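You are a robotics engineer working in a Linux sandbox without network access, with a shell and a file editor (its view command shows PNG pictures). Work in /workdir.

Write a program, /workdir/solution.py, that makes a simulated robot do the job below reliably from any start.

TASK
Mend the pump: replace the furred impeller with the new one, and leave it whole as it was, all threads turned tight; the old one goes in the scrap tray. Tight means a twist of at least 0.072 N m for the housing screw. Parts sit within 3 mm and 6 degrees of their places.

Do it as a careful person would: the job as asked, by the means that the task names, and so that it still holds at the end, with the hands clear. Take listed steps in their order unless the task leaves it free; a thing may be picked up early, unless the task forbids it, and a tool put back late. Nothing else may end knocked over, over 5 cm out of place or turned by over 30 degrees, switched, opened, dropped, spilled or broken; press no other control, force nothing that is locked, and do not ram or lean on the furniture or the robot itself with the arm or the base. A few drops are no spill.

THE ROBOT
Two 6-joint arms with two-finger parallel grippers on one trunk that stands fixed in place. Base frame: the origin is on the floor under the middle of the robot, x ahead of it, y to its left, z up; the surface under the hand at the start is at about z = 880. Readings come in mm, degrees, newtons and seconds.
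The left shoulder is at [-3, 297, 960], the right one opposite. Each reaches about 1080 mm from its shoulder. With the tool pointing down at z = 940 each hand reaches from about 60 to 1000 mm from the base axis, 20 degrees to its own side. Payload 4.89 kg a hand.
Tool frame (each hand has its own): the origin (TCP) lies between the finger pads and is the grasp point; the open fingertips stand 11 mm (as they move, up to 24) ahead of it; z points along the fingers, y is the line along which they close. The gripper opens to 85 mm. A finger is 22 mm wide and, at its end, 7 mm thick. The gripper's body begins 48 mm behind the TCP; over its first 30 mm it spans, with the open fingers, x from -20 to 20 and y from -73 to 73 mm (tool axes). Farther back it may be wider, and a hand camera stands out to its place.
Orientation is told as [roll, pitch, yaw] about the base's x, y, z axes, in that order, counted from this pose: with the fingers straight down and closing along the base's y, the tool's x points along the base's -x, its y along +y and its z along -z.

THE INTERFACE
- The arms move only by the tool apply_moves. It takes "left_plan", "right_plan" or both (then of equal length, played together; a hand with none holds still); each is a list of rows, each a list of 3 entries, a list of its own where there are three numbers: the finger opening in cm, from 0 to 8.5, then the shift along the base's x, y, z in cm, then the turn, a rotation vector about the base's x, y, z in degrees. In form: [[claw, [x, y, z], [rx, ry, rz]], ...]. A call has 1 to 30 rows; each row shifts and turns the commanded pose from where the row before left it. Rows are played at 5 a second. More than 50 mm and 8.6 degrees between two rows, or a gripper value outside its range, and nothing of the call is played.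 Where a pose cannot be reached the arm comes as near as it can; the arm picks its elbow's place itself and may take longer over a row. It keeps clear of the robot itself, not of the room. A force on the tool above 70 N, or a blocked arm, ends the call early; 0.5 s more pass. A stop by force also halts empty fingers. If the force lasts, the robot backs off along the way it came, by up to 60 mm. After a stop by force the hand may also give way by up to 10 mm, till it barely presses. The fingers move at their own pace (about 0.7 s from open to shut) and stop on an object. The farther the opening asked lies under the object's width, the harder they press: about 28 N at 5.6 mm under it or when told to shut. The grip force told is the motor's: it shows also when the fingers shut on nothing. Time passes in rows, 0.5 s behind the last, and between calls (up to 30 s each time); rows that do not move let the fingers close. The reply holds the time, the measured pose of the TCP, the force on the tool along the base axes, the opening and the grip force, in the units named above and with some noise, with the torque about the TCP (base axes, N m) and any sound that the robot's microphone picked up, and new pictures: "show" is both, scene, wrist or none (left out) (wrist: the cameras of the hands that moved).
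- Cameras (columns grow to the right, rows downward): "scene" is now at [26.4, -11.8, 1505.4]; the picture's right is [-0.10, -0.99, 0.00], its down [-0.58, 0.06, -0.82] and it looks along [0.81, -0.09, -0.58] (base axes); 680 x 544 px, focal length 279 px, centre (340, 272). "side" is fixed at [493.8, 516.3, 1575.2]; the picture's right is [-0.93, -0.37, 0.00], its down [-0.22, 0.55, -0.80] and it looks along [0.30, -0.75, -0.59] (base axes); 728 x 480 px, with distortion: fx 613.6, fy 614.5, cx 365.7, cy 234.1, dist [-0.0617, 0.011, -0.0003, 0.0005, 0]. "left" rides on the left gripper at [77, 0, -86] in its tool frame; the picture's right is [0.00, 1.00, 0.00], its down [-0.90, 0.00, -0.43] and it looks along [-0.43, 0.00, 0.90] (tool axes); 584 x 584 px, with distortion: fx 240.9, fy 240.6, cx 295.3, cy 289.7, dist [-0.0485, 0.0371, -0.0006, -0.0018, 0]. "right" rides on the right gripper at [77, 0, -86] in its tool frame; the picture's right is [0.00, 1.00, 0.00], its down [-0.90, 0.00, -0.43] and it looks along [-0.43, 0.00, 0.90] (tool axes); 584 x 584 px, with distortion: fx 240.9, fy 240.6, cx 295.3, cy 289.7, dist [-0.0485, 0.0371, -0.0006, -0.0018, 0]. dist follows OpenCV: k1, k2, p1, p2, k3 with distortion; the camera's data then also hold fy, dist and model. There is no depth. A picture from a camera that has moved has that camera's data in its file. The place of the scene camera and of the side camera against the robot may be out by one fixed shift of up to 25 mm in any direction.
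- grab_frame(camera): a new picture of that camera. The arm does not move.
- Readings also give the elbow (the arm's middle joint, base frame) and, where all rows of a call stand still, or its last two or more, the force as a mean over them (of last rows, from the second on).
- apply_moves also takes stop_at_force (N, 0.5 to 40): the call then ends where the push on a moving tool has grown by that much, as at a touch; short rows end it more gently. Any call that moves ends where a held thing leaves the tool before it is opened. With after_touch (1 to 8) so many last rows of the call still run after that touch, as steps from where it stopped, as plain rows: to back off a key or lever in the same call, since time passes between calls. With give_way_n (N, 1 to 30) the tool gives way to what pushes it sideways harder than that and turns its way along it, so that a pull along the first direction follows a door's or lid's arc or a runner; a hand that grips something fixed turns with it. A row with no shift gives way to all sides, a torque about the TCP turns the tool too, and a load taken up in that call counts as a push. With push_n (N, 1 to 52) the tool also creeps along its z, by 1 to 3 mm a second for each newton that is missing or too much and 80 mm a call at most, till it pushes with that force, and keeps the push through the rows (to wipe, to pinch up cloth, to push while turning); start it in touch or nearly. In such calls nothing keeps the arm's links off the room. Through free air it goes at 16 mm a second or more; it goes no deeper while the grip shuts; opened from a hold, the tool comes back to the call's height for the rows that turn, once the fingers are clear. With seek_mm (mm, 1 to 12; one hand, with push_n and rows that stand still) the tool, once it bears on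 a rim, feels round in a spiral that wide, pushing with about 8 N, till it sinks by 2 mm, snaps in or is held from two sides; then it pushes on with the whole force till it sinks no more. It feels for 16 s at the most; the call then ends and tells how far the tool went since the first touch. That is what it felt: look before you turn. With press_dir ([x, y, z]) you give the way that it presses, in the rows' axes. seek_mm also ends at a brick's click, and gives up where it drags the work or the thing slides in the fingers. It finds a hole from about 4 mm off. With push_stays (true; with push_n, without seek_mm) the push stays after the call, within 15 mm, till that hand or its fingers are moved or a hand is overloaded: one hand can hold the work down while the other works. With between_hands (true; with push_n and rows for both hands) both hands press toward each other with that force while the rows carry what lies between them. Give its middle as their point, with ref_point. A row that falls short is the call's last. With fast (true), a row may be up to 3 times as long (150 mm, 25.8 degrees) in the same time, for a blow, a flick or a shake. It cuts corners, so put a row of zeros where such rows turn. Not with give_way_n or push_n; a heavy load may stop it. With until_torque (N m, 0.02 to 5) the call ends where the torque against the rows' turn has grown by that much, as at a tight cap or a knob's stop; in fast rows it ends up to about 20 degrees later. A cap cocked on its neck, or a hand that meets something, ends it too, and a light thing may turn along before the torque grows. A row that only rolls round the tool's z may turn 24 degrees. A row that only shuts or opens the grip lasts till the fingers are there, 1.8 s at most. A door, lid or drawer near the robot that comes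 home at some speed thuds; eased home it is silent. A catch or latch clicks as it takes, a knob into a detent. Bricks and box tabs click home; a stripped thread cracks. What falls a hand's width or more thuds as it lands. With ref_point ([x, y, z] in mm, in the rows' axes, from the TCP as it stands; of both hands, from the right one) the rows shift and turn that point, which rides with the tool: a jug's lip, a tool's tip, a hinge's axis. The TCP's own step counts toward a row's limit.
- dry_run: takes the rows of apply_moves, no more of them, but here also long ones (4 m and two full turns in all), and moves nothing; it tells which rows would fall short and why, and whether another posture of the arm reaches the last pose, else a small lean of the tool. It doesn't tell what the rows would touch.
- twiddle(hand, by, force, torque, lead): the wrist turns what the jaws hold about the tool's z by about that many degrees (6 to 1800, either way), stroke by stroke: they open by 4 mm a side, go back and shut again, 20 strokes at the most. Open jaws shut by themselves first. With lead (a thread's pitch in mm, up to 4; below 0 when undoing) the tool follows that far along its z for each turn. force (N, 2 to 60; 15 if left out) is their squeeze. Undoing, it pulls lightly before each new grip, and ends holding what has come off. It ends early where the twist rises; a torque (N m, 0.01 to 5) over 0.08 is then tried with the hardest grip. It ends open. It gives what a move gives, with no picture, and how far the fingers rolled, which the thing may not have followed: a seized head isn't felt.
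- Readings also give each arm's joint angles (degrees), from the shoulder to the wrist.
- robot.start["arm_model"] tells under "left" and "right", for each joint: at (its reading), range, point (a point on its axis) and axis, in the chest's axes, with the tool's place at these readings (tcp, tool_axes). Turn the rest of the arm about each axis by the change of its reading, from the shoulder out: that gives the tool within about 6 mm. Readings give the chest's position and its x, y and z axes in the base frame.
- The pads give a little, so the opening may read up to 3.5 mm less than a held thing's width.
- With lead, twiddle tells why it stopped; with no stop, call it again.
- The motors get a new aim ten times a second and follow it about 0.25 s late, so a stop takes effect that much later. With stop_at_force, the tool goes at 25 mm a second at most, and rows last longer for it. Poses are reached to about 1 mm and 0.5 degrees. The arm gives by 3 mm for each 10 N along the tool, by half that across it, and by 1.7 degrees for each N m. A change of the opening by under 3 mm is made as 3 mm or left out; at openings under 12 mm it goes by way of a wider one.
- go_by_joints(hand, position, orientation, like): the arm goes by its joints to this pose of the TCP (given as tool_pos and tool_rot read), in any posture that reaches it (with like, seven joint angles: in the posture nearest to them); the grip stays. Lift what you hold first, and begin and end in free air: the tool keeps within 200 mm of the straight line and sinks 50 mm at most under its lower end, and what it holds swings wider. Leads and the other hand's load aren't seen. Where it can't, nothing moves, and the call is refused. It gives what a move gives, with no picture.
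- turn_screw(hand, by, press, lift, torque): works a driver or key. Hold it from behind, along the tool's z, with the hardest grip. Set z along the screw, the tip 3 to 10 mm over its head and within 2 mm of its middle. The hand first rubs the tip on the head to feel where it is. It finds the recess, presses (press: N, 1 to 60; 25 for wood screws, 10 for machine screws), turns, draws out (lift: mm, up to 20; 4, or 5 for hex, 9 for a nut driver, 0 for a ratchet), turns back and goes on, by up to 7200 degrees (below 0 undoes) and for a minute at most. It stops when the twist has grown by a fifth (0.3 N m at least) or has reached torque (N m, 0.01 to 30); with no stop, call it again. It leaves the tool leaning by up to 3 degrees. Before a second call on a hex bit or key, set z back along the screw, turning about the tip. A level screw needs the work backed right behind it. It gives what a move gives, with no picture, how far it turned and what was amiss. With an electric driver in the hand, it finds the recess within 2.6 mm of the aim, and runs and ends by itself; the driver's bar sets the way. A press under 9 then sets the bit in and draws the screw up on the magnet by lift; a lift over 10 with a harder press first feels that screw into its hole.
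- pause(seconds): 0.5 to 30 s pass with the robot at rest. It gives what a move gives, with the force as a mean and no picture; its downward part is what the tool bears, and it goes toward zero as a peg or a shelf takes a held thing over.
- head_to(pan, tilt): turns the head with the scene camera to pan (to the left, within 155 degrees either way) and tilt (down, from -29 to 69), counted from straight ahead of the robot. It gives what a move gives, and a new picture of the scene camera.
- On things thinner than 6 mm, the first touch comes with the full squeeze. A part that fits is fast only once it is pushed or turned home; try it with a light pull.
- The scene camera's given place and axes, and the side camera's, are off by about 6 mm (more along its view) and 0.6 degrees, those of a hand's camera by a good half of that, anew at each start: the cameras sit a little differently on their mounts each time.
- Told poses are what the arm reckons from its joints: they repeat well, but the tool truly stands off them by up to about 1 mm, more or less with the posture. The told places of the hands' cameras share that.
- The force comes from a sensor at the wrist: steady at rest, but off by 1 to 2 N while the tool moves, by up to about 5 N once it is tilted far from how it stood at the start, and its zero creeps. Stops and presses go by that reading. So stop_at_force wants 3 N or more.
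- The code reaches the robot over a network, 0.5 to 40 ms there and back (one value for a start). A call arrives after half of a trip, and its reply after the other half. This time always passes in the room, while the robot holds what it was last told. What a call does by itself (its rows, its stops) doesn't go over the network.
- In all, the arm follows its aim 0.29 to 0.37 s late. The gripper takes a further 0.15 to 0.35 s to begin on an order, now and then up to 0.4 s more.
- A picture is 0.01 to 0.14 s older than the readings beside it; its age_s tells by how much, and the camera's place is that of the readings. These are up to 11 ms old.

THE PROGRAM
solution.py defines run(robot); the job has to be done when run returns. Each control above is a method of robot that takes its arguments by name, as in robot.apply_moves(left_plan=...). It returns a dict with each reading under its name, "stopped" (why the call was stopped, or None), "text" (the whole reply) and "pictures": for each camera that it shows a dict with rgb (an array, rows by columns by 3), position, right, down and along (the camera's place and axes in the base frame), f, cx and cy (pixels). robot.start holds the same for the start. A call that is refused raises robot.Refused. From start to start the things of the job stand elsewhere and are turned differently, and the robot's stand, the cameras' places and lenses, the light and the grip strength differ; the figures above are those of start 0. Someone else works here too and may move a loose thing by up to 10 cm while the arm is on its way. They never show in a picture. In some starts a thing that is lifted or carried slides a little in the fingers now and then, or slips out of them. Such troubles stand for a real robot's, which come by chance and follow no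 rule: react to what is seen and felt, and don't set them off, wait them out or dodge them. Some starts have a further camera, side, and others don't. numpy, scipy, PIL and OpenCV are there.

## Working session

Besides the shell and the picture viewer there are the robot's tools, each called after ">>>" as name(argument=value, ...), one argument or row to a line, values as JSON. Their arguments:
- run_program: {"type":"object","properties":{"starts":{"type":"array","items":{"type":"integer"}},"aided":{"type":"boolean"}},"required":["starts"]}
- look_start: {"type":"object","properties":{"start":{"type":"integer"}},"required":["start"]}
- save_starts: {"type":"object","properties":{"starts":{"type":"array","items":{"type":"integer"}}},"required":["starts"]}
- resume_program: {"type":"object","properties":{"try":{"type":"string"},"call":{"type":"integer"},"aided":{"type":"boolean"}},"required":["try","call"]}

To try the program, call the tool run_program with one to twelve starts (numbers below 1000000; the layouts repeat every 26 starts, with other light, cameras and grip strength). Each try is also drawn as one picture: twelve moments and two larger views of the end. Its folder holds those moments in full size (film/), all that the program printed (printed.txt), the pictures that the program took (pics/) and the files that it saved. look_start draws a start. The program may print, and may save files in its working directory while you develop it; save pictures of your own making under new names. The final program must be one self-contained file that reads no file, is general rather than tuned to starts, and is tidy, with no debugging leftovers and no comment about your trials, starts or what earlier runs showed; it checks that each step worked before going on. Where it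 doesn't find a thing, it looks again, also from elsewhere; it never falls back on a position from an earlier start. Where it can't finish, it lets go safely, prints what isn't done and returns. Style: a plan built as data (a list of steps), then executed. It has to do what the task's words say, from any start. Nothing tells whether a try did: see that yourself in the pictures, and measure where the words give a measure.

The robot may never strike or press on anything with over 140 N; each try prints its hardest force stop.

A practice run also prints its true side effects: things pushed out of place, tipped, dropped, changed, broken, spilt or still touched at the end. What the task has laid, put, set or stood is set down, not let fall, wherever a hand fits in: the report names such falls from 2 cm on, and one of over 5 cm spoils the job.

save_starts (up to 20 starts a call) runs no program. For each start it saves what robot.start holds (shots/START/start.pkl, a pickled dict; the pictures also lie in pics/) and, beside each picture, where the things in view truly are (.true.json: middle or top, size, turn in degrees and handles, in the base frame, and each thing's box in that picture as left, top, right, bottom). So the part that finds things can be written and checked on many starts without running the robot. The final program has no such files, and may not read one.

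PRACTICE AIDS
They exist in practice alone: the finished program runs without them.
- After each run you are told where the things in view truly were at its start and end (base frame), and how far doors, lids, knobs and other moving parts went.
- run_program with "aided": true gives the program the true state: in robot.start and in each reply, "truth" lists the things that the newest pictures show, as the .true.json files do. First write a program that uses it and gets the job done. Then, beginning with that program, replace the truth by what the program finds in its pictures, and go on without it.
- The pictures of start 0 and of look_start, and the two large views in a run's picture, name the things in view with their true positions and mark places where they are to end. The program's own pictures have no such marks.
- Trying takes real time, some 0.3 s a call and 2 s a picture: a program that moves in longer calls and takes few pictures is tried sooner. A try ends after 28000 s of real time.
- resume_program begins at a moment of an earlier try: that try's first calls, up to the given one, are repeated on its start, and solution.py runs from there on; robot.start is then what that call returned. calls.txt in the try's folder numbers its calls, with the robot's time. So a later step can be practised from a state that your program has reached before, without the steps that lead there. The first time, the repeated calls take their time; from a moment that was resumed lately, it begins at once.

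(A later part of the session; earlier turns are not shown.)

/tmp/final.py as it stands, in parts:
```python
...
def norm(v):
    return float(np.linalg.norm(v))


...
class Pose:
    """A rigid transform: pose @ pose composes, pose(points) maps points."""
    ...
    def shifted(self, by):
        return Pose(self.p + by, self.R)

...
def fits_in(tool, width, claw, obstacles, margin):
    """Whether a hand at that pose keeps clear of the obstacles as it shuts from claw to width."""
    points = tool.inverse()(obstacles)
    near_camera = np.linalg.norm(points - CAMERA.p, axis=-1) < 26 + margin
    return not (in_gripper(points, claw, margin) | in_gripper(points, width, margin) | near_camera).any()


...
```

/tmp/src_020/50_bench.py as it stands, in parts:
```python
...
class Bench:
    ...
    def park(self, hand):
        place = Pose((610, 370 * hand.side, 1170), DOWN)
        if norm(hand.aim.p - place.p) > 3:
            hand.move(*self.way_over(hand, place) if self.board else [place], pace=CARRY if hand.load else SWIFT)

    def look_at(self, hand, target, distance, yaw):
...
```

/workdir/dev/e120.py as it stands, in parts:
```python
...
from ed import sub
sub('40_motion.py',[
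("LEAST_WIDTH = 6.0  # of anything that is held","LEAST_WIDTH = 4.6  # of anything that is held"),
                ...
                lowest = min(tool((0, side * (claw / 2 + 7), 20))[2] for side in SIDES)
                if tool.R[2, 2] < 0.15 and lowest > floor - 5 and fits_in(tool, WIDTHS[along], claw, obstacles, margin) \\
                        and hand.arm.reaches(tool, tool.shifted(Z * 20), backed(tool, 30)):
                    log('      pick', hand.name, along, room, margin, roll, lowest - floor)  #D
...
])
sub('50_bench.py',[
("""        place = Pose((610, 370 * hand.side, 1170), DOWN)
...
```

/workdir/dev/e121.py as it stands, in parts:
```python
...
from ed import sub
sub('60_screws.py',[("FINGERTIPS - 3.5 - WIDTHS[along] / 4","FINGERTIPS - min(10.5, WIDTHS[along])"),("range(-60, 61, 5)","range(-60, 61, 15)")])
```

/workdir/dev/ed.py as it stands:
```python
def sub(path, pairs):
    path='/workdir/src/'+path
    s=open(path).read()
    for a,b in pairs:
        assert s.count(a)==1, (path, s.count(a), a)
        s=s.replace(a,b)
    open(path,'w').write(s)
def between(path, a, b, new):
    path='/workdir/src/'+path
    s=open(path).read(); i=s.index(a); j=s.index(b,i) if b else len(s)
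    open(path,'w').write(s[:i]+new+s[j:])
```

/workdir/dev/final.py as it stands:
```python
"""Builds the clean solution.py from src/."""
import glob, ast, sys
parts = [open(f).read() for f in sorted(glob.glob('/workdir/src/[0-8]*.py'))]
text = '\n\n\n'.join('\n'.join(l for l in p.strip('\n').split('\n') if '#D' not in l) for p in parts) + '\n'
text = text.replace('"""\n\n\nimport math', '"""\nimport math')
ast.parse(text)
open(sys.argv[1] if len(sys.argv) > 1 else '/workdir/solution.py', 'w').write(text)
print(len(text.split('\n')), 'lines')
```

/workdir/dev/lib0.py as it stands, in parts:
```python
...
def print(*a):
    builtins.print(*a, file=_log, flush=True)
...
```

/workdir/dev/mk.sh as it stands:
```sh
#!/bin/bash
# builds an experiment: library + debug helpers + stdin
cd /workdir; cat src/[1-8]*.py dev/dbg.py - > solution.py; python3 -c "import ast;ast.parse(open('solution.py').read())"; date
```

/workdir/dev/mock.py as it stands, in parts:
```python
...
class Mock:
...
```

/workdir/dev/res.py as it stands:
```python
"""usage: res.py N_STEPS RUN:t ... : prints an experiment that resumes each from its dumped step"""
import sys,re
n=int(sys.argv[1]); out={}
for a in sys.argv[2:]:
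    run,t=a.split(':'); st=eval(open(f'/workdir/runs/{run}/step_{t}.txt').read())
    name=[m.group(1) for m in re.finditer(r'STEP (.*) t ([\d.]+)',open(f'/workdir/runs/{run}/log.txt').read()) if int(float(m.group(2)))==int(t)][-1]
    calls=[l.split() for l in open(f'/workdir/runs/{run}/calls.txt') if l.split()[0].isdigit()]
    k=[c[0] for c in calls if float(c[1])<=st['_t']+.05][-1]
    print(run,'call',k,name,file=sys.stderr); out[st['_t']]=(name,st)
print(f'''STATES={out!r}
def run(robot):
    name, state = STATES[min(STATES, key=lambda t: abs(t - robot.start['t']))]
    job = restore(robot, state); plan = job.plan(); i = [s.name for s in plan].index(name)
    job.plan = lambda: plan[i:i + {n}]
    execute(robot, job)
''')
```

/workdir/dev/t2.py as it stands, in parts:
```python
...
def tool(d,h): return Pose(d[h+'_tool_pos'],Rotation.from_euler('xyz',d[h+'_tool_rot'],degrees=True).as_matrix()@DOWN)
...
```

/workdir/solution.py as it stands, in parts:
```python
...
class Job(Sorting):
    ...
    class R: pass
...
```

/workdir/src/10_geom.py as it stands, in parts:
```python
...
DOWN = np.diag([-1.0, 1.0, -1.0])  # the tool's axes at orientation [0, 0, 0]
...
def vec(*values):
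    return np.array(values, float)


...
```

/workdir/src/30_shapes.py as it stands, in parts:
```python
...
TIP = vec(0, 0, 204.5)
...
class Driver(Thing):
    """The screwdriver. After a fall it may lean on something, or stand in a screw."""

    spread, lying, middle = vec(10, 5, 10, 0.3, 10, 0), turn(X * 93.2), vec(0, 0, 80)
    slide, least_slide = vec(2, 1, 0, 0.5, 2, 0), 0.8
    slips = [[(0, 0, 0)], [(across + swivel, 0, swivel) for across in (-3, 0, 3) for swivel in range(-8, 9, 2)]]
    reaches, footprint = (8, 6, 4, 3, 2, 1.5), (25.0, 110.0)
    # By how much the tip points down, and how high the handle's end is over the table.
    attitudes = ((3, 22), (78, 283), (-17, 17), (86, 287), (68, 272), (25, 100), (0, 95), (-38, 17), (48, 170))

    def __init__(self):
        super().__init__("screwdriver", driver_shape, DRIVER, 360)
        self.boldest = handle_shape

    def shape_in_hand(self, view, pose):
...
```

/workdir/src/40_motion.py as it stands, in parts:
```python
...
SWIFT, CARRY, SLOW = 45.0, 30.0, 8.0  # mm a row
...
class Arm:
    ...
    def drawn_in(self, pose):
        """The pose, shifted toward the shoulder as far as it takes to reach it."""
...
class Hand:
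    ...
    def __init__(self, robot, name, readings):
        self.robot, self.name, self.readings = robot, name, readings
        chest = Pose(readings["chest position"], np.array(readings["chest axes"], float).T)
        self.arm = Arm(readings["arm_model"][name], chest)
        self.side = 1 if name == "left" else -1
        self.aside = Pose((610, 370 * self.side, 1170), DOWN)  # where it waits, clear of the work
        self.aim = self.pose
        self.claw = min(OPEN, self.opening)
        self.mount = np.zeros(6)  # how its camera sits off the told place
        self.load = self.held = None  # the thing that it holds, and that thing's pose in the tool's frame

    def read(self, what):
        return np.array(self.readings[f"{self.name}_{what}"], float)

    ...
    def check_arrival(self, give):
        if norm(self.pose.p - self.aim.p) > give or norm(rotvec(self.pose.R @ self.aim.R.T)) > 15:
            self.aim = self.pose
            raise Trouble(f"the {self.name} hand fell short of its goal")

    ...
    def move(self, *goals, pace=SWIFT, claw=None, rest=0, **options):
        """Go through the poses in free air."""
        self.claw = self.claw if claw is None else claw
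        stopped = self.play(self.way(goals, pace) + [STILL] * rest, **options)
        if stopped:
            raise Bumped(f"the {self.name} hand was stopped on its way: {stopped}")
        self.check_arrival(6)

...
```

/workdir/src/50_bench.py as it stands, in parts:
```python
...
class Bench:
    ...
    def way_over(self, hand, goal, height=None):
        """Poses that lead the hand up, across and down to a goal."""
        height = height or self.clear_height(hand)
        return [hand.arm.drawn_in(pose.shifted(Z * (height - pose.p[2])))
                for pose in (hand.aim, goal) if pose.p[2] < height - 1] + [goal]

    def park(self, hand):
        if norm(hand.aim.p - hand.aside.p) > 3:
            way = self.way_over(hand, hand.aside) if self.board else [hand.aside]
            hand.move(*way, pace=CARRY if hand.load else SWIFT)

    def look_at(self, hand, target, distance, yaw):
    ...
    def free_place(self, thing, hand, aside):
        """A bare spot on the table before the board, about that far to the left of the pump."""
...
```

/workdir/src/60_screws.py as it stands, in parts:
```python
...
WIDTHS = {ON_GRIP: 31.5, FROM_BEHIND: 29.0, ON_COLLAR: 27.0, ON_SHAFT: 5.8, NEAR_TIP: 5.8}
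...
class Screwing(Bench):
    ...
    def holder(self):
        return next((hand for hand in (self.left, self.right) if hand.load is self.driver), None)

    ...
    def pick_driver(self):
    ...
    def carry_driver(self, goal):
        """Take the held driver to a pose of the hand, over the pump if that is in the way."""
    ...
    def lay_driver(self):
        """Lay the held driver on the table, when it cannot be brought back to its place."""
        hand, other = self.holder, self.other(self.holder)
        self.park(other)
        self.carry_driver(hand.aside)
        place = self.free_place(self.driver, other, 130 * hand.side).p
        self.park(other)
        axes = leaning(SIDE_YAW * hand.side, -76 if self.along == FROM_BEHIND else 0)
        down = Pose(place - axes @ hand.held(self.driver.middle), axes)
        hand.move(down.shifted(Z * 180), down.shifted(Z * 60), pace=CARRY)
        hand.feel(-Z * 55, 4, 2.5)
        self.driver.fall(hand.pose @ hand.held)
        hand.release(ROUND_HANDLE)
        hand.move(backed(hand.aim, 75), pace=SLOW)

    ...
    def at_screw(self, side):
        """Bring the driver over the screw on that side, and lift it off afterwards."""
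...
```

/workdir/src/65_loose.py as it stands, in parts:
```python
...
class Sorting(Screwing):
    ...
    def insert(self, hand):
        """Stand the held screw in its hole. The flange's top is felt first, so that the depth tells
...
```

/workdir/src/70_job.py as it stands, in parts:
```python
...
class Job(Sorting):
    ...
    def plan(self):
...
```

```bash
cd /workdir; grep -v "fit \|^    T" runs/064_start252/log.txt | cut -c1-170 | head -40; echo; cat runs/065_start252/log.txt | cut -c1-200; cat runs/065_start252/calls.txt | tail -5; echo; grep -v "^    T" runs/066_start250/log.txt | cut -c1-170 | head -50
```

```text
STEP undo the right screw t 198.9
  pic 1 left
      in hand screwdriver jump 14.14 [14.13 -0.   -0.23] [ 0.2  -0.    0.13] 0.0 pad 4.05 0.6 1
      pump [0.77 0.09 0.  ] -0.32 0.79 tip [ 12.7   -0.   154.96]
      re-lean 7.25 5.69
  pic 2 left
      in hand screwdriver jump 0.7 [ 0.7   0.   -0.06] [-0.3  0.  -0. ] 0.01 pad 4.05 0.61 1
      pump [-0.1 -0.   0. ] -0.22 0.86 tip [ 12.7   -0.   154.96]
   STOP left 220.3 stopped in row 9 (left hand): the force on the tool changed by as much as was asked; the commanded pose now lies on the row's line, as far along as th
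contact [ -0.42 -48.63   8.58]
straightened t 223.2 left [777.1, -7.7, 1117.3] [5.8, 4.7, -160.6] F [-2.6, -0.5, 7.1] T [0.09, 0.09, -0.01] op 28.8 35.5 J 28.0 -139.6 
  pic 3 left
      in hand screwdriver jump 1.9 [ 0.28  0.   -0.01] [-1.89  0.   -0.06] -0.0 pad 2.81 0.66 1
      pump [-0.07 -0.02  0.  ] -0.04 0.86 tip [  0.24   0.   155.51]
      re-lean 5.5 7.22
  stroke 233.2 [0.12 0.57 7.71] [-1.4 -0.7  6.4] -0.03 28.8
  pic 4 left
      in hand screwdriver jump 0.5 [-0.5 -0.   0. ] [0.04 0.   0.01] -0.0 pad 2.69 0.59 1
      pump [0.1  0.12 0.  ] 0.0 0.8 tip [  0.24   0.   155.51]
  stroke 242.0 [-0.37  0.32  8.01] [ 0.2 -0.7  6.4] -0.02 28.8
  pic 5 left
      in hand screwdriver jump 0.68 [-0.68 -0.    0.  ] [0.08 0.   0.01] -0.0 pad 2.66 0.62 1
      pump [-0.    0.32  0.  ] 0.03 0.81 tip [  0.24   0.   155.51]
  stroke 250.8 [-0.04 -0.01  8.87] [-0.8 -0.2  7.4] -0.03 28.8
  pic 6 left
      in hand screwdriver jump 1.63 [ 1.63 -0.   -0.01] [-0.09  0.   -0.03] -0.0 pad 3.23 0.64 1
      pump [-0.09 -0.32  0.  ] 0.02 0.81 tip [  1.88   0.   155.5 ]
  stroke 262.0 [0.04 0.59 9.16] [0.  0.7 5.9] -0.01 28.8
  pic 7 left
      in hand screwdriver jump 0.39 [-0.39  0.    0.  ] [-0.03  0.    0.01] -0.0 pad 3.1 0.64 1
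      pump [-0.04  0.01  0.  ] 0.01 0.85 tip [  1.88   0.   155.5 ]
  stroke 272.0 [0.   0.7  9.84] [0.3 0.4 6.5] -0.03 28.8
  pic 8 left
      in hand screwdriver jump 0.54 [ 0.54  0.   -0.01] [ 0.01  0.   -0.01] -0.0 pad 3.4 0.62 1
      pump [0.22 0.04 0.  ] -0.01 0.84 tip [  1.88   0.   155.5 ]
  stroke 281.1 [-0.36  1.37 10.26] [-0.7 -0.3  5.9] -0.03 28.8
  pic 9 left
      in hand screwdriver jump 0.61 [ 0.61  0.   -0.  ] [ 0.11  0.   -0.01] -0.0 pad 3.49 0.64 1
      pump [-0.09  0.18  0.  ] 0.05 0.84 tip [  1.88   0.   155.5 ]
  stroke 289.9 [-0.44  0.98 10.95] [0.  0.9 6.2] -0.03 28.8

  pic 1 left
      in hand screwdriver jump 0.7 [ 0.7  -0.   -0.02] [0.34 0.   0.  ] 0.0 pad 2.08 0.61 1
   STOP left 243.8 stopped in row 14 (left hand): the held thing left the tool; the commanded pose is now the measured one
97 236.5 s apply_moves
98 237.5 s pause
99 239.2 s apply_moves
100 240.4 s apply_moves
101 243.8 s apply_moves

STEP tighten the left screw t 846.8
  pic 1 right
      fit screwdriver [783.42 -56.86 907.37] 17.7 93.1 share 0.88 colour 1.0
      pick right 120.0 17.0 8.0 0 7.76
  pic 2 right
      fit screwdriver [783.33 -57.01 907.76] 17.8 93.4 share 0.72 colour 1.0
grip t 860.0 right [819.8, -172.1, 916.0] [-0.3, -3.3, 107.4] F [0.1, -0.8, 0.1] T [0.07, 0.07, 0.03] op 6.0 26.3 J 58.1 -100.0 
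roll -0.31
   STOP right 868.9 stopped in row 10 (right hand): the force on the tool changed by as much as was asked; the commanded pose now lies on the row's line, as far along as 
  pic 3 right
      fit screwdriver [855.13 -43.21 907.51] -0.3 93.3 share 0.88 colour 1.0
  pic 4 right
      fit screwdriver [855.24 -43.18 907.41] -0.3 93.3 share 0.88 colour 1.0
      pick right 86.0 17.0 8.0 15 -0.48
  pic 5 right
      fit screwdriver [855.24 -43.11 907.54] -0.4 93.4 share 0.75 colour 1.0
grip t 887.9 right [850.1, -129.9, 918.6] [-14.8, -3.1, 89.7] F [-5.2, -1.4, 6.4] T [-0.01, 0.16, -0.02] op 28.0 27.9 J 64.3 -78.3 
  pic 6 right
  pic 7 left
held right [-85.83  -0.1   15.91] [118.66   0.33  17.79] moved [0.26 0.33 0.29] 0.67
closing -74.91
   STOP left 907.2 stopped in row 6 (left hand): the force on the tool changed by as much as was asked; the commanded pose now lies on the row's line, as far along as th
grip t 910.1 left [774.9, -81.7, 1058.2] [-43.3, 10.6, 10.8] F [0.0, 0.3, 0.4] T [0.04, 0.15, -0.1] op 28.8 28.2 J 55.3 35.7 
taken [  0.22  -0.   -49.9 ] [  0.49  -0.   154.6 ]
  pic 8 left
      in hand screwdriver jump 0.35 [ 0.35  0.   -0.  ] [-0.01  0.   -0.  ] 0.0 pad 0.39 0.63 1
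      pump [0.62 0.56 0.  ] -0.13 0.75 tip [  0.49  -0.   155.2 ]
  pic 9 left
      in hand screwdriver jump 1.32 [-1.32  0.    0.  ] [0.2 0.  0. ] -0.0 pad 0.04 0.56 1
      pump [-0.06  0.21  0.  ] -0.24 0.89 tip [ -0.84  -0.   155.2 ]
   STOP left 931.8 stopped in row 7 (left hand): the force on the tool changed by as much as was asked; the commanded pose now lies on the row's line, as far along as th
contact [-1.01 48.58 12.53]
  stroke 939.3 [-0.15 -0.12 10.63] [-0.9 -0.7  3.5] -0.03 28.8
  pic 10 left
      in hand screwdriver jump 0.93 [-0.93  0.   -0.01] [0.23 0.   0.  ] -0.0 pad -0.08 0.55 1
      pump [ 0.18 -0.03  0.  ] -0.29 0.91 tip [ -1.77  -0.   155.19]
  stroke 949.2 [-0.53 -0.1  10.03] [-1.  -1.   4.3] -0.01 28.8
  pic 11 left
      in hand screwdriver jump 0.35 [-0.35  0.   -0.  ] [0.1 0.  0. ] -0.0 pad -0.11 0.56 1
      pump [-0.08 -0.04  0.  ] -0.27 0.91 tip [ -1.77  -0.   155.19]
  stroke 958.5 [-0.82 -0.42  9.63] [-1.2 -0.2  3.6] -0.04 28.8
  pic 12 left
      in hand screwdriver jump 0.88 [ 0.88 -0.    0.01] [ 0.03  0.   -0.  ] -0.0 pad 0.2 0.52 1
      pump [0.05 0.02 0.  ] -0.3 0.89 tip [ -0.89  -0.   155.2 ]
  stroke 968.8 [-0.87 -0.19  8.83] [-1.2 -0.7  5.3] 0.0 28.8
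  pic 13 left
      in hand screwdriver jump 0.09 [-0.09  0.   -0.  ] [0.05 0.   0.  ] -0.0 pad 0.21 0.53 1
      pump [ 0.24 -0.07  0.  ] -0.29 0.92 tip [ -0.89  -0.   155.2 ]
  stroke 978.1 [-1.16  0.36  8.13] [-1.6 -0.8  3.6] -0.03 28.8
  pic 14 left
```

View /workdir/runs/065_start252/film.png

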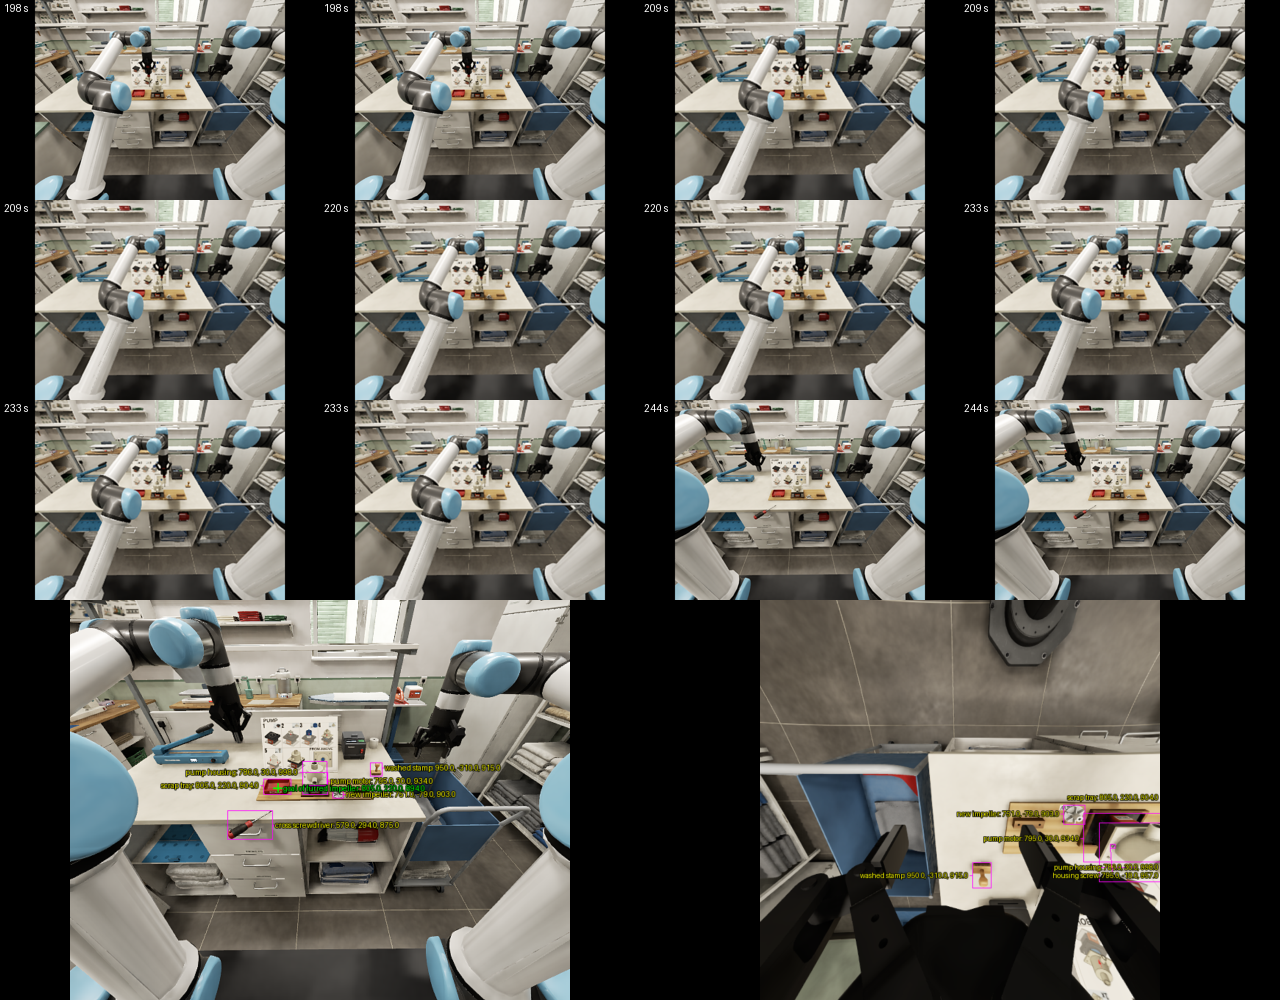

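```bash
cd /workdir; cat > dev/e122.py <<'E'
import sys; sys.path.insert(0,'dev')
from ed import sub
sub('60_screws.py',[("""        self.carry_driver(hand.aside)
        place = self.free_place(self.driver, other, 130 * hand.side).p
""","""        self.carry_driver(hand.arm.drawn_in(Pose(self.board(vec(20, 250 * hand.side, 230)), DOWN)))
        place = self.free_place(self.driver, other, 40 * hand.side).p
"""),
("""        hand.move(down.shifted(Z * 180), down.shifted(Z * 60), pace=CARRY)
""","""        hand.move(down.shifted(Z * 150), down.shifted(Z * 60), pace=CARRY)
"""),
])
sub('50_bench.py',[
("""        if norm(hand.aim.p - hand.aside.p) > 3:
            way = self.way_over(hand, hand.aside) if self.board else [hand.aside]
            hand.move(*way, pace=CARRY if hand.load else SWIFT)
""","""        place = Pose((610, 370 * hand.side, 1170), DOWN)
        if norm(hand.aim.p - place.p) > 3:
            hand.move(*self.way_over(hand, place) if self.board else [place], pace=CARRY if hand.load else SWIFT)
""")])
sub('40_motion.py',[("""        self.aside = Pose((610, 370 * self.side, 1170), DOWN)  # where it waits, clear of the work
""","")])
E
python3 dev/e122.py; grep -n "self.park(" src/*.py | grep -v "other(" 
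```

```text
src/50_bench.py:100:        self.park(self.left)
src/50_bench.py:101:        self.park(self.right)
src/60_screws.py:139:            self.park(taker)
src/60_screws.py:205:        self.park(self.helper)
src/60_screws.py:217:        self.park(self.left)
src/60_screws.py:236:        self.park(other)
src/60_screws.py:239:        self.park(other)
src/70_job.py:183:        self.park(self.left)
src/70_job.py:184:        self.park(self.right)
```

```bash
cd /workdir; cat > dev/mock2.py <<'E'
import sys
src=open('/workdir/dev/mock.py').read().split("if __name__ == '__main__':")[0]; exec(src)
for s in (0,1,2,3,4,5,18):
  for mode in ('behind','across'):
    M=Mock(s,()); job=Job(M)
    for step in job.plan()[:4]: step.action()
    if mode=='behind':
        with job.at_screw(-1): pass
    else: job.pick_driver()
    builtins.print(s,mode,job.holder.name,np.round(M.pump.p)); job.lay_driver(); builtins.print('   ',np.round(M.th['driver'].p-M.board.p),np.round(M.th['driver'](TIP)-M.board.p))
E
python3 dev/mock2.py 2>&1 | cut -c1-150; (python3 dev/res.py 1 063_start252:235 | sed 's/^    execute(robot, job)/    job.main.held = Pose((-1.4, 0, -49.3), turn(Y * 4.3) @ job.main.held.R); job.main.follow_load(job.main.look()); print(attempt(robot, job.lay_driver)); log("laid", job.readings["t"]); tr(robot.grab_frame(camera="scene"), "screwdriver"); job.clear_hands()/'; echo "ATTEMPTS=3") | dev/mk.sh
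```

```text
0 behind right [ 795. -120.  956.]
   CLOSE right new 100 [-110.  -69.  -27.]
    [-101. -116.   17.] [-136.   79.  -32.]
0 across right [ 795. -120.  956.]
    [-101. -119.   17.] [-137.   83.   17.]
1 behind left [795.  30. 956.]
   CLOSE left tray 78 [-110.   69.  -19.]
    [-101.  116.   17.] [-136.  -79.  -32.]
1 across right [795.  30. 956.]
   CLOSE right housing 49 [-116.  -34.   -3.]
    [-101. -119.   17.] [-137.   83.   17.]
2 behind right [795. -70. 956.]
   CLOSE right new 100 [-110.  -69.  -27.]
    [-101. -116.   17.] [-136.   79.  -32.]
2 across right [795. -70. 956.]
    [-101. -119.   17.] [-137.   83.   17.]
3 behind left [745.  80. 956.]
   CLOSE left tray 78 [-110.   69.  -19.]
    [-101.  116.   17.] [-136.  -79.  -33.]
3 across right [745.  80. 956.]
   CLOSE right housing 49 [-116.  -34.    8.]
   CLOSE right driver-new 51 [-116.  -34.  -26.]
   CLOSE right housing 51 [-116.  -34.  -27.]
   CLOSE right driver-new 51 [-116.  -34.  -27.]
   CLOSE right housing 51 [-116.  -34.  -28.]
   CLOSE right driver-new 51 [-116.  -34.  -28.]
   CLOSE right housing 51 [-116.  -34.  -30.]
   CLOSE right driver-new 51 [-116.  -34.  -30.]
   CLOSE right housing 51 [-116.  -34.  -31.]
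   CLOSE right driver-new 51 [-116.  -34.  -31.]
   CLOSE right housing 51 [-116.  -34.  -32.]
   CLOSE right driver-new 51 [-116.  -34.  -32.]
   CLOSE right housing 51 [-116.  -34.  -33.]
   CLOSE right driver-new 51 [-116.  -34.  -33.]
   CLOSE right housing 52 [-116.  -34.  -35.]
   CLOSE right driver-new 52 [-116.  -34.  -35.]
   CLOSE right housing 52 [-116.  -34.  -36.]
   CLOSE right driver-new 52 [-116.  -34.  -36.]
   CLOSE right housing 52 [-116.  -34.  -37.]
   CLOSE right driver-new 52 [-116.  -34.  -37.]
   CLOSE right housing 52 [-116.  -34.  -38.]
   CLOSE right driver-new 52 [-116.  -34.  -38.]
   CLOSE right housing 53 [-116.  -34.  -36.]
   CLOSE right driver-new 53 [-116.  -34.  -36.]
   CLOSE right housing 53 [-116.  -34.  -36.]
   CLOSE right driver-new 53 [-116.  -34.  -36.]
   CLOSE right housing 53 [-116.  -34.  -33.]
    [-101. -119.   17.] [-136.   83.   17.]
4 behind right [ 845. -120.  956.]
   CLOSE right new 98 [-110.  -69.  -14.]
   CLOSE right driver-new 100 [-110.  -69.  -47.]
   CLOSE right new 100 [-110.  -69.  -49.]
   CLOSE right driver-new 100 [-110.  -69.  -49.]
   CLOSE right new 101 [-110.  -69.  -50.]
   CLOSE right driver-new 101 [-110.  -69.  -50.]
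   CLOSE right new 101 [-110.  -69.  -51.]
   CLOSE right driver-new 101 [-110.  -69.  -51.]
   CLOSE right new 101 [-110.  -69.  -52.]
   CLOSE right driver-new 101 [-110.  -69.  -52.]
   CLOSE right new 101 [-110.  -69.  -54.]
   CLOSE right driver-new 101 [-110.  -69.  -54.]
   CLOSE right new 101 [-110.  -69.  -55.]
   CLOSE right driver-new 101 [-110.  -69.  -55.]
   CLOSE right new 101 [-110.  -69.  -56.]
   CLOSE right driver-new 101 [-110.  -69.  -56.]
   CLOSE right new 101 [-110.  -69.  -57.]
   CLOSE right driver-new 101 [-110.  -69.  -57.]
   CLOSE right new 101 [-110.  -69.  -59.]
   CLOSE right driver-new 101 [-110.  -69.  -59.]
   CLOSE right new 101 [-110.  -69.  -60.]
   CLOSE right driver-new 101 [-110.  -69.  -60.]
   CLOSE right new 101 [-110.  -69.  -61.]
   CLOSE right driver-new 101 [-110.  -69.  -61.]
   CLOSE right new 102 [-110.  -69.  -61.]
   CLOSE right driver-new 102 [-110.  -69.  -61.]
   CLOSE right new 102 [-110.  -69.  -61.]
   CLOSE right driver-new 102 [-110.  -69.  -61.]
   CLOSE right new 103 [-109.  -73.  -60.]
    [-101. -116.   17.] [-136.   79.  -32.]
4 across right [ 845. -120.  956.]
   CLOSE right driver-new 51 [-108.  -77.  -25.]
    [-101. -119.   17.] [-137.   83.   17.]
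5 behind left [795.  30. 956.]
   CLOSE left tray 78 [-110.   69.  -19.]
    [-101.  116.   17.] [-136.  -79.  -32.]
5 across right [795.  30. 956.]
   CLOSE right housing 50 [-116.  -34.    8.]
    [-101. -119.   17.] [-137.   83.   17.]
18 behind left [795.  30. 956.]
   CLOSE left tray 79 [-110.   69.  -19.]
    [-101.  116.   17.] [-136.  -79.  -32.]
18 across right [795.  30. 956.]
   CLOSE right housing 50 [-116.  -34.   -3.]
    [-101. -119.   17.] [-137.   83.   17.]
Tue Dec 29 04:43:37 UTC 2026063_start252 call 97 undo the right screw
```

```bash
cd /workdir; sed -i 's/reaches, footprint = (8, 6, 4, 3, 2, 1.5), (25.0, 110.0)/reaches, footprint = (8, 6, 4, 3, 2, 1.5), (45.0, 110.0)/' src/30_shapes.py; sed -i 's/self.free_place(self.driver, other, 40 \* hand.side)/self.free_place(self.driver, other, 70 * hand.side)/' src/60_screws.py; python3 dev/mock2.py 2>&1 | awk '{k=$1$2$3; if(k!=p) print; p=k}' | cut -c1-150 | head -50; (python3 dev/res.py 1 063_start252:235 | sed 's/^    execute(robot, job)/    job.main.held = Pose((-1.4, 0, -49.3), turn(Y * 4.3) @ job.main.held.R); job.main.follow_load(job.main.look()); print(attempt(robot, job.lay_driver)); log("laid", job.readings["t"]); tr(robot.grab_frame(camera="scene"), "screwdriver"); job.clear_hands()/'; echo "ATTEMPTS=3") | dev/mk.sh
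```

```text
0 behind right [ 795. -120.  956.]
   CLOSE right new 100 [-130.  -99.  -20.]
    [-121. -146.   17.] [-156.   49.  -32.]
0 across right [ 795. -120.  956.]
    [-121. -149.   17.] [-157.   53.   17.]
1 behind left [795.  30. 956.]
    [-121.  146.   17.] [-156.  -49.  -32.]
1 across right [795.  30. 956.]
   CLOSE right driver-new 53 [-136.  -64.  -38.]
    [-121. -149.   17.] [-157.   53.   17.]
2 behind right [795. -70. 956.]
   CLOSE right new 99 [-130.  -99.  -21.]
    [-121. -146.   17.] [-156.   49.  -32.]
2 across right [795. -70. 956.]
    [-121. -149.   17.] [-157.   53.   17.]
3 behind left [745.  80. 956.]
    [-121.  146.   17.] [-156.  -49.  -33.]
3 across right [745.  80. 956.]
    [-121. -149.   17.] [-156.   53.   17.]
4 behind right [ 845. -120.  956.]
   CLOSE right new 99 [-130.  -99.  -29.]
    [-121. -146.   17.] [-156.   49.  -32.]
4 across right [ 845. -120.  956.]
    [-121. -149.   17.] [-157.   53.   17.]
5 behind left [795.  30. 956.]
    [-121.  146.   17.] [-156.  -49.  -32.]
5 across right [795.  30. 956.]
    [-121. -149.   17.] [-157.   53.   17.]
18 behind left [795.  30. 956.]
    [-121.  146.   17.] [-156.  -49.  -32.]
18 across right [795.  30. 956.]
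    [-121. -149.   17.] [-157.   53.   17.]
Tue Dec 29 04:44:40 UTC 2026063_start252 call 97 undo the right screw
```

>>> resume_program(
  try="063_start252",
  call=97,
  aided=true,
)

```text
start 252: the program ran to its end; ended at 267 s after 12 calls; force stops 0; side effects: none; picture: runs/067_start252/film.png
truly, at the start (base frame, mm): new impeller middle [751.0, -79.0, 903.0], turned -169.0 degrees; strainer middle [795.0, 30.0, 981.0], turned -90.0 degrees; pump housing middle [786.0, 30.0, 998.0], turned -90.0 degrees; housing screw middle [795.0, 78.0, 957.0], turned -90.0 degrees; housing screw middle [795.0, -18.0, 957.0], turned -90.0 degrees; furred impeller middle [795.0, 30.0, 969.0], turned -90.0 degrees; drainpump scrap top [805.0, 220.0, 894.0], turned -90.0 degrees; cross screwdriver middle [855.0, -145.0, 905.0], turned -90.0 degrees; scrap tray middle [805.0, 220.0, 904.0], turned -90.0 degrees; pump motor middle [795.0, 30.0, 934.0], turned -90.0 degrees
truly, at the end (base frame, mm): new impeller middle [751.0, -79.0, 903.0], turned -169.0 degrees; strainer middle [795.0, 30.0, 981.0], turned -90.0 degrees; pump housing middle [786.0, 30.0, 998.0], turned -90.0 degrees; housing screw middle [795.0, -18.0, 957.0], turned -90.0 degrees; drainpump scrap top [805.0, 220.0, 894.0], turned -90.0 degrees; scrap tray middle [805.0, 220.0, 904.0], turned -90.0 degrees; cross screwdriver middle [656.0, 80.0, 893.0], turned -96.0 degrees; washed stamp middle [950.0, -310.0, 915.0], turned -90.0 degrees
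truly, parts that move: ticket printer power switch turns from 0 (shut) to 24 (open) degrees: -0 at the start, -0 to -0 on the way, -0 at the end; tickets drawer slides from 0 (shut) to 390 (open) mm: 0 at the start, 0 to 0 on the way, 0 at the end
None
```

```bash
cd /workdir; sed -i 's/self.aim.R.T)) > 15:/self.aim.R.T)) > 30:/' src/40_motion.py; python3 dev/final.py; awk 'length>120{print FILENAME": "FNR}' solution.py; wc -l solution.py; python3 -m pyflakes solution.py 2>&1 | head; grep -n "log(\|#D\|st(hand\|tr(" solution.py | head; sed -n '/^# The screwdriver and the screws/,/def carry_driver/p' solution.py; python3 dev/mock.py "[1,2,4]" "[('driver',1000)]" | cut -c1-160
```

```text
2120 lines
solution.py: 1326
2119 solution.py
python3.13: No module named pyflakes
372:    picture = np.clip(60 * np.log(view.colours(view.pixels(grid)).clip(0) + 20) - 120, 0, 255).astype(np.uint8)
903:            self.check_load("left the tool" in str(self.readings["stopped"]))
1245:            picture = np.log(np.maximum(view.colours(pixels), 0) + 20)
# The screwdriver and the screws
# ---------------------------------------------------------------------------

# Where along the driver it is gripped. From behind, the handle's end rests on the gripper's palm.
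ON_GRIP, FROM_BEHIND, ON_COLLAR, ON_SHAFT, NEAR_TIP = 42.0, 49.3, 86.0, 120.0, 145.0
WIDTHS = {ON_GRIP: 31.5, FROM_BEHIND: 29.0, ON_COLLAR: 27.0, ON_SHAFT: 5.8, NEAR_TIP: 5.8}
ROUND_HANDLE = 46.0  # the opening that passes round the handle
PLAYS = (17.0, 9.0)  # by which the fingers open wider than a lying driver: the first if there is room for it
LEFT_ROLL = -60.0  # of the left hand's grip against the right one's, when the driver passes between them
OVER_SCREW, FREE_SCREW, TIGHT_SCREW = 21.0, 12.0, 6.8  # heights of the tip over the motor's face
ROUND_BOWL = ((0, 72, 0), (50, 62, 8), (74, 20, 12))  # the tip's way from one side to the back: x, y, lean
STROKE, PRESS, LIFT = 280.0, 3.3, 6.3
THREAD_STROKES, MOST_STROKES = 9, 24  # a stroke takes a screw three quarters round
TIGHT, SLACK = 0.14, 0.03  # N m


def driver_grip(driver, along, like, depth=6.0):
    """The tool's pose on the driver, near the axes like: from behind, or across it with the camera toward the tip."""
    if along == FROM_BEHIND:
        return Pose(driver(Z * along), swing(like[:, 2], driver.R[:, 2]) @ like)
    return backed(Pose(driver(Z * along), swing(like[:, 0], driver.R[:, 2]) @ like), depth)


def picking_grip(driver, along, like):
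    """A grip across the driver with the fingertips only, so that they keep off what it lies on."""
    return driver_grip(driver, along, like, FINGERTIPS - min(10.5, WIDTHS[along] + 2))


def across(direction, like):
    """Tool axes with x along the direction, and z as near to like as that leaves it."""
    y = unit(np.cross(like, direction))
    return np.array([direction, y, np.cross(direction, y)]).T


class Screwing(Bench):
    def __init__(self, robot):
        super().__init__(robot)
        self.along = None  # where the driver is gripped now
        self.grip_in_doubt = False
        self.driver_home, self.driver_is_home = None, True
        self.screw = self.recess = None  # the screw in work, and the height of the recess in its head
        self.strokes_to_go = dict.fromkeys(SIDES, THREAD_STROKES)  # till the screw on each side is out

    @property
    def holder(self):
        return next((hand for hand in (self.left, self.right) if hand.load is self.driver), None)

    def nearer_hand(self, point):
        return self.right if point[1] < 60 else self.left

    def usual_grip(self, hand):
        """Where a hand must hold the driver across for it to pass into the main hand from behind."""
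        return ON_GRIP if hand is self.main else ON_COLLAR

    def grip_for_pick(self, nearer):
        """With which hand, where along it, at what pose and how wide open the loose driver can be gripped."""
        driver, obstacles = self.driver.pose, self.obstacles(self.driver)
        axis, hands, floor = driver.R[:, 2], (nearer, self.other(nearer)), self.driver.hull()[:, 2].min()
        places = [(hand, self.usual_grip(hand)) for hand in hands]
        places += [(hand, along) for along in (ON_COLLAR, ON_GRIP, ON_SHAFT, NEAR_TIP) for hand in hands]
        for margins, (hand, along) in product((MARGINS[:2], MARGINS[2:]), places):
            best = across(axis, -Z if axis[2] > -0.7 else turn(Z * hand.arm.bearing(driver.p)) @ X)
            for play, margin, roll in product(PLAYS, margins, sorted(range(-60, 61, 15), key=abs)):
                tool, claw = picking_grip(driver, along, turn(axis * roll) @ best), WIDTHS[along] + play
                lowest = min(tool((0, side * (claw / 2 + 7), 20))[2] for side in SIDES)
                if tool.R[2, 2] < 0.15 and lowest > floor - 5 and fits_in(tool, WIDTHS[along], claw, obstacles, margin) \
                        and hand.arm.reaches(tool, tool.shifted(Z * 20), backed(tool, 30)):
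                    return hand, along, tool, claw
        raise Trouble("no hand can get at the screwdriver")

    def pick_driver(self):
        hand = self.nearer_hand(self.driver.pose(self.driver.middle))
        self.park(self.other(hand))
        far = self.locate(self.driver, hand)
        hand, along, tool, claw = self.grip_for_pick(hand)
        self.park(self.other(hand))
        near = hand.look(*self.way_over(hand, hand.arm.drawn_in(backed(tool, 80))), claw=ROUND_HANDLE)
        self.confirm(self.driver, [far, near])
        self.driver_home = self.driver_home or self.driver.pose
        tool, hand.claw = picking_grip(self.driver.pose, along, tool.R), claw
        hand.settle(backed(tool, 40))
        if hand.feel(tool.p - hand.aim.p, 8) and norm(hand.pose.p - tool.p) > 6:
            raise Trouble("the fingers met something on their way to the screwdriver")
        hand.grip(WIDTHS[along])
        hand.take_up(self.driver, self.driver.pose)
        self.along, self.driver_is_home = along, False
        hand.move(hand.aim.shifted(Z * 20), pace=SLOW)
        rise = self.pump.p[2] + INLET_TOP + 40 - min(hand.aim(hand.held(end))[2] for end in (0 * TIP, TIP))
        hand.move(hand.arm.drawn_in(hand.aim.shifted(Z * rise)), pace=CARRY)

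    def carry_driver(self, goal):
start 1
   (slips) driver
Trying to undo the left screw: the screwdriver has slipped out of the right hand.
   CLOSE right driver-new 59 [-115. -105.  -51.]
   CLOSE right new 319 [-114. -145.  -51.]
Done: the pump has its new impeller and both screws are tight.
   t 897 calls 466 pics 103 [np.float64(6.8771423342558355), np.float64(6.877578006993695)] {'housing': [795.0, 30.0, 956.0], 'strainer': [795.0, 30.0, 956.0], 
start 2
   (slips) driver
Trying to undo the left screw: the screwdriver has slipped out of the right hand.
   CLOSE right driver-new 58 [-130.  -63.  -49.]
Done: the pump has its new impeller and both screws are tight.
   t 981 calls 514 pics 111 [np.float64(6.877351393290943), np.float64(6.877142689809609)] {'housing': [795.0, -70.0, 956.0], 'strainer': [795.0, -70.0, 956.0],
start 4
   (slips) driver
Trying to undo the left screw: the screwdriver has slipped out of the right hand.
Done: the pump has its new impeller and both screws are tight.
   t 979 calls 514 pics 111 [np.float64(6.877568382201708), np.float64(6.877181949975223)] {'housing': [845.0, -120.0, 956.0], 'strainer': [845.0, -120.0, 956.0
```

```bash
cd /workdir; cat > dev/e123.py <<'E'
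import sys; sys.path.insert(0,'dev')
from ed import sub
sub('60_screws.py',[("""                if tool.R[2, 2] < 0.15 and lowest > floor - 5 and fits_in(tool, WIDTHS[along], claw, obstacles, margin) \\
""","""                if tool.R[2, 2] < 0.15 and lowest > floor - 5 \\
                        and fits_in(tool, WIDTHS[along], claw, obstacles, margin) \\
""")])
E
python3 dev/e123.py; python3 dev/final.py; awk 'length>120{print FILENAME": "FNR}' solution.py; python3 -c "import ast;ast.parse(open('solution.py').read())"; python3 dev/mock.py "[1]" "[]" | cut -c1-120; cp solution.py solution_068.py; cp -r src src_bak068
```

```text
2121 lines
start 1
   CLOSE right new 295 [-114. -145.  -50.]
Done: the pump has its new impeller and both screws are tight.
   t 875 calls 453 pics 98 [np.float64(6.877141681205592), np.float64(6.877564580429474)] {'housing': [795.0, 30.0, 956.
```

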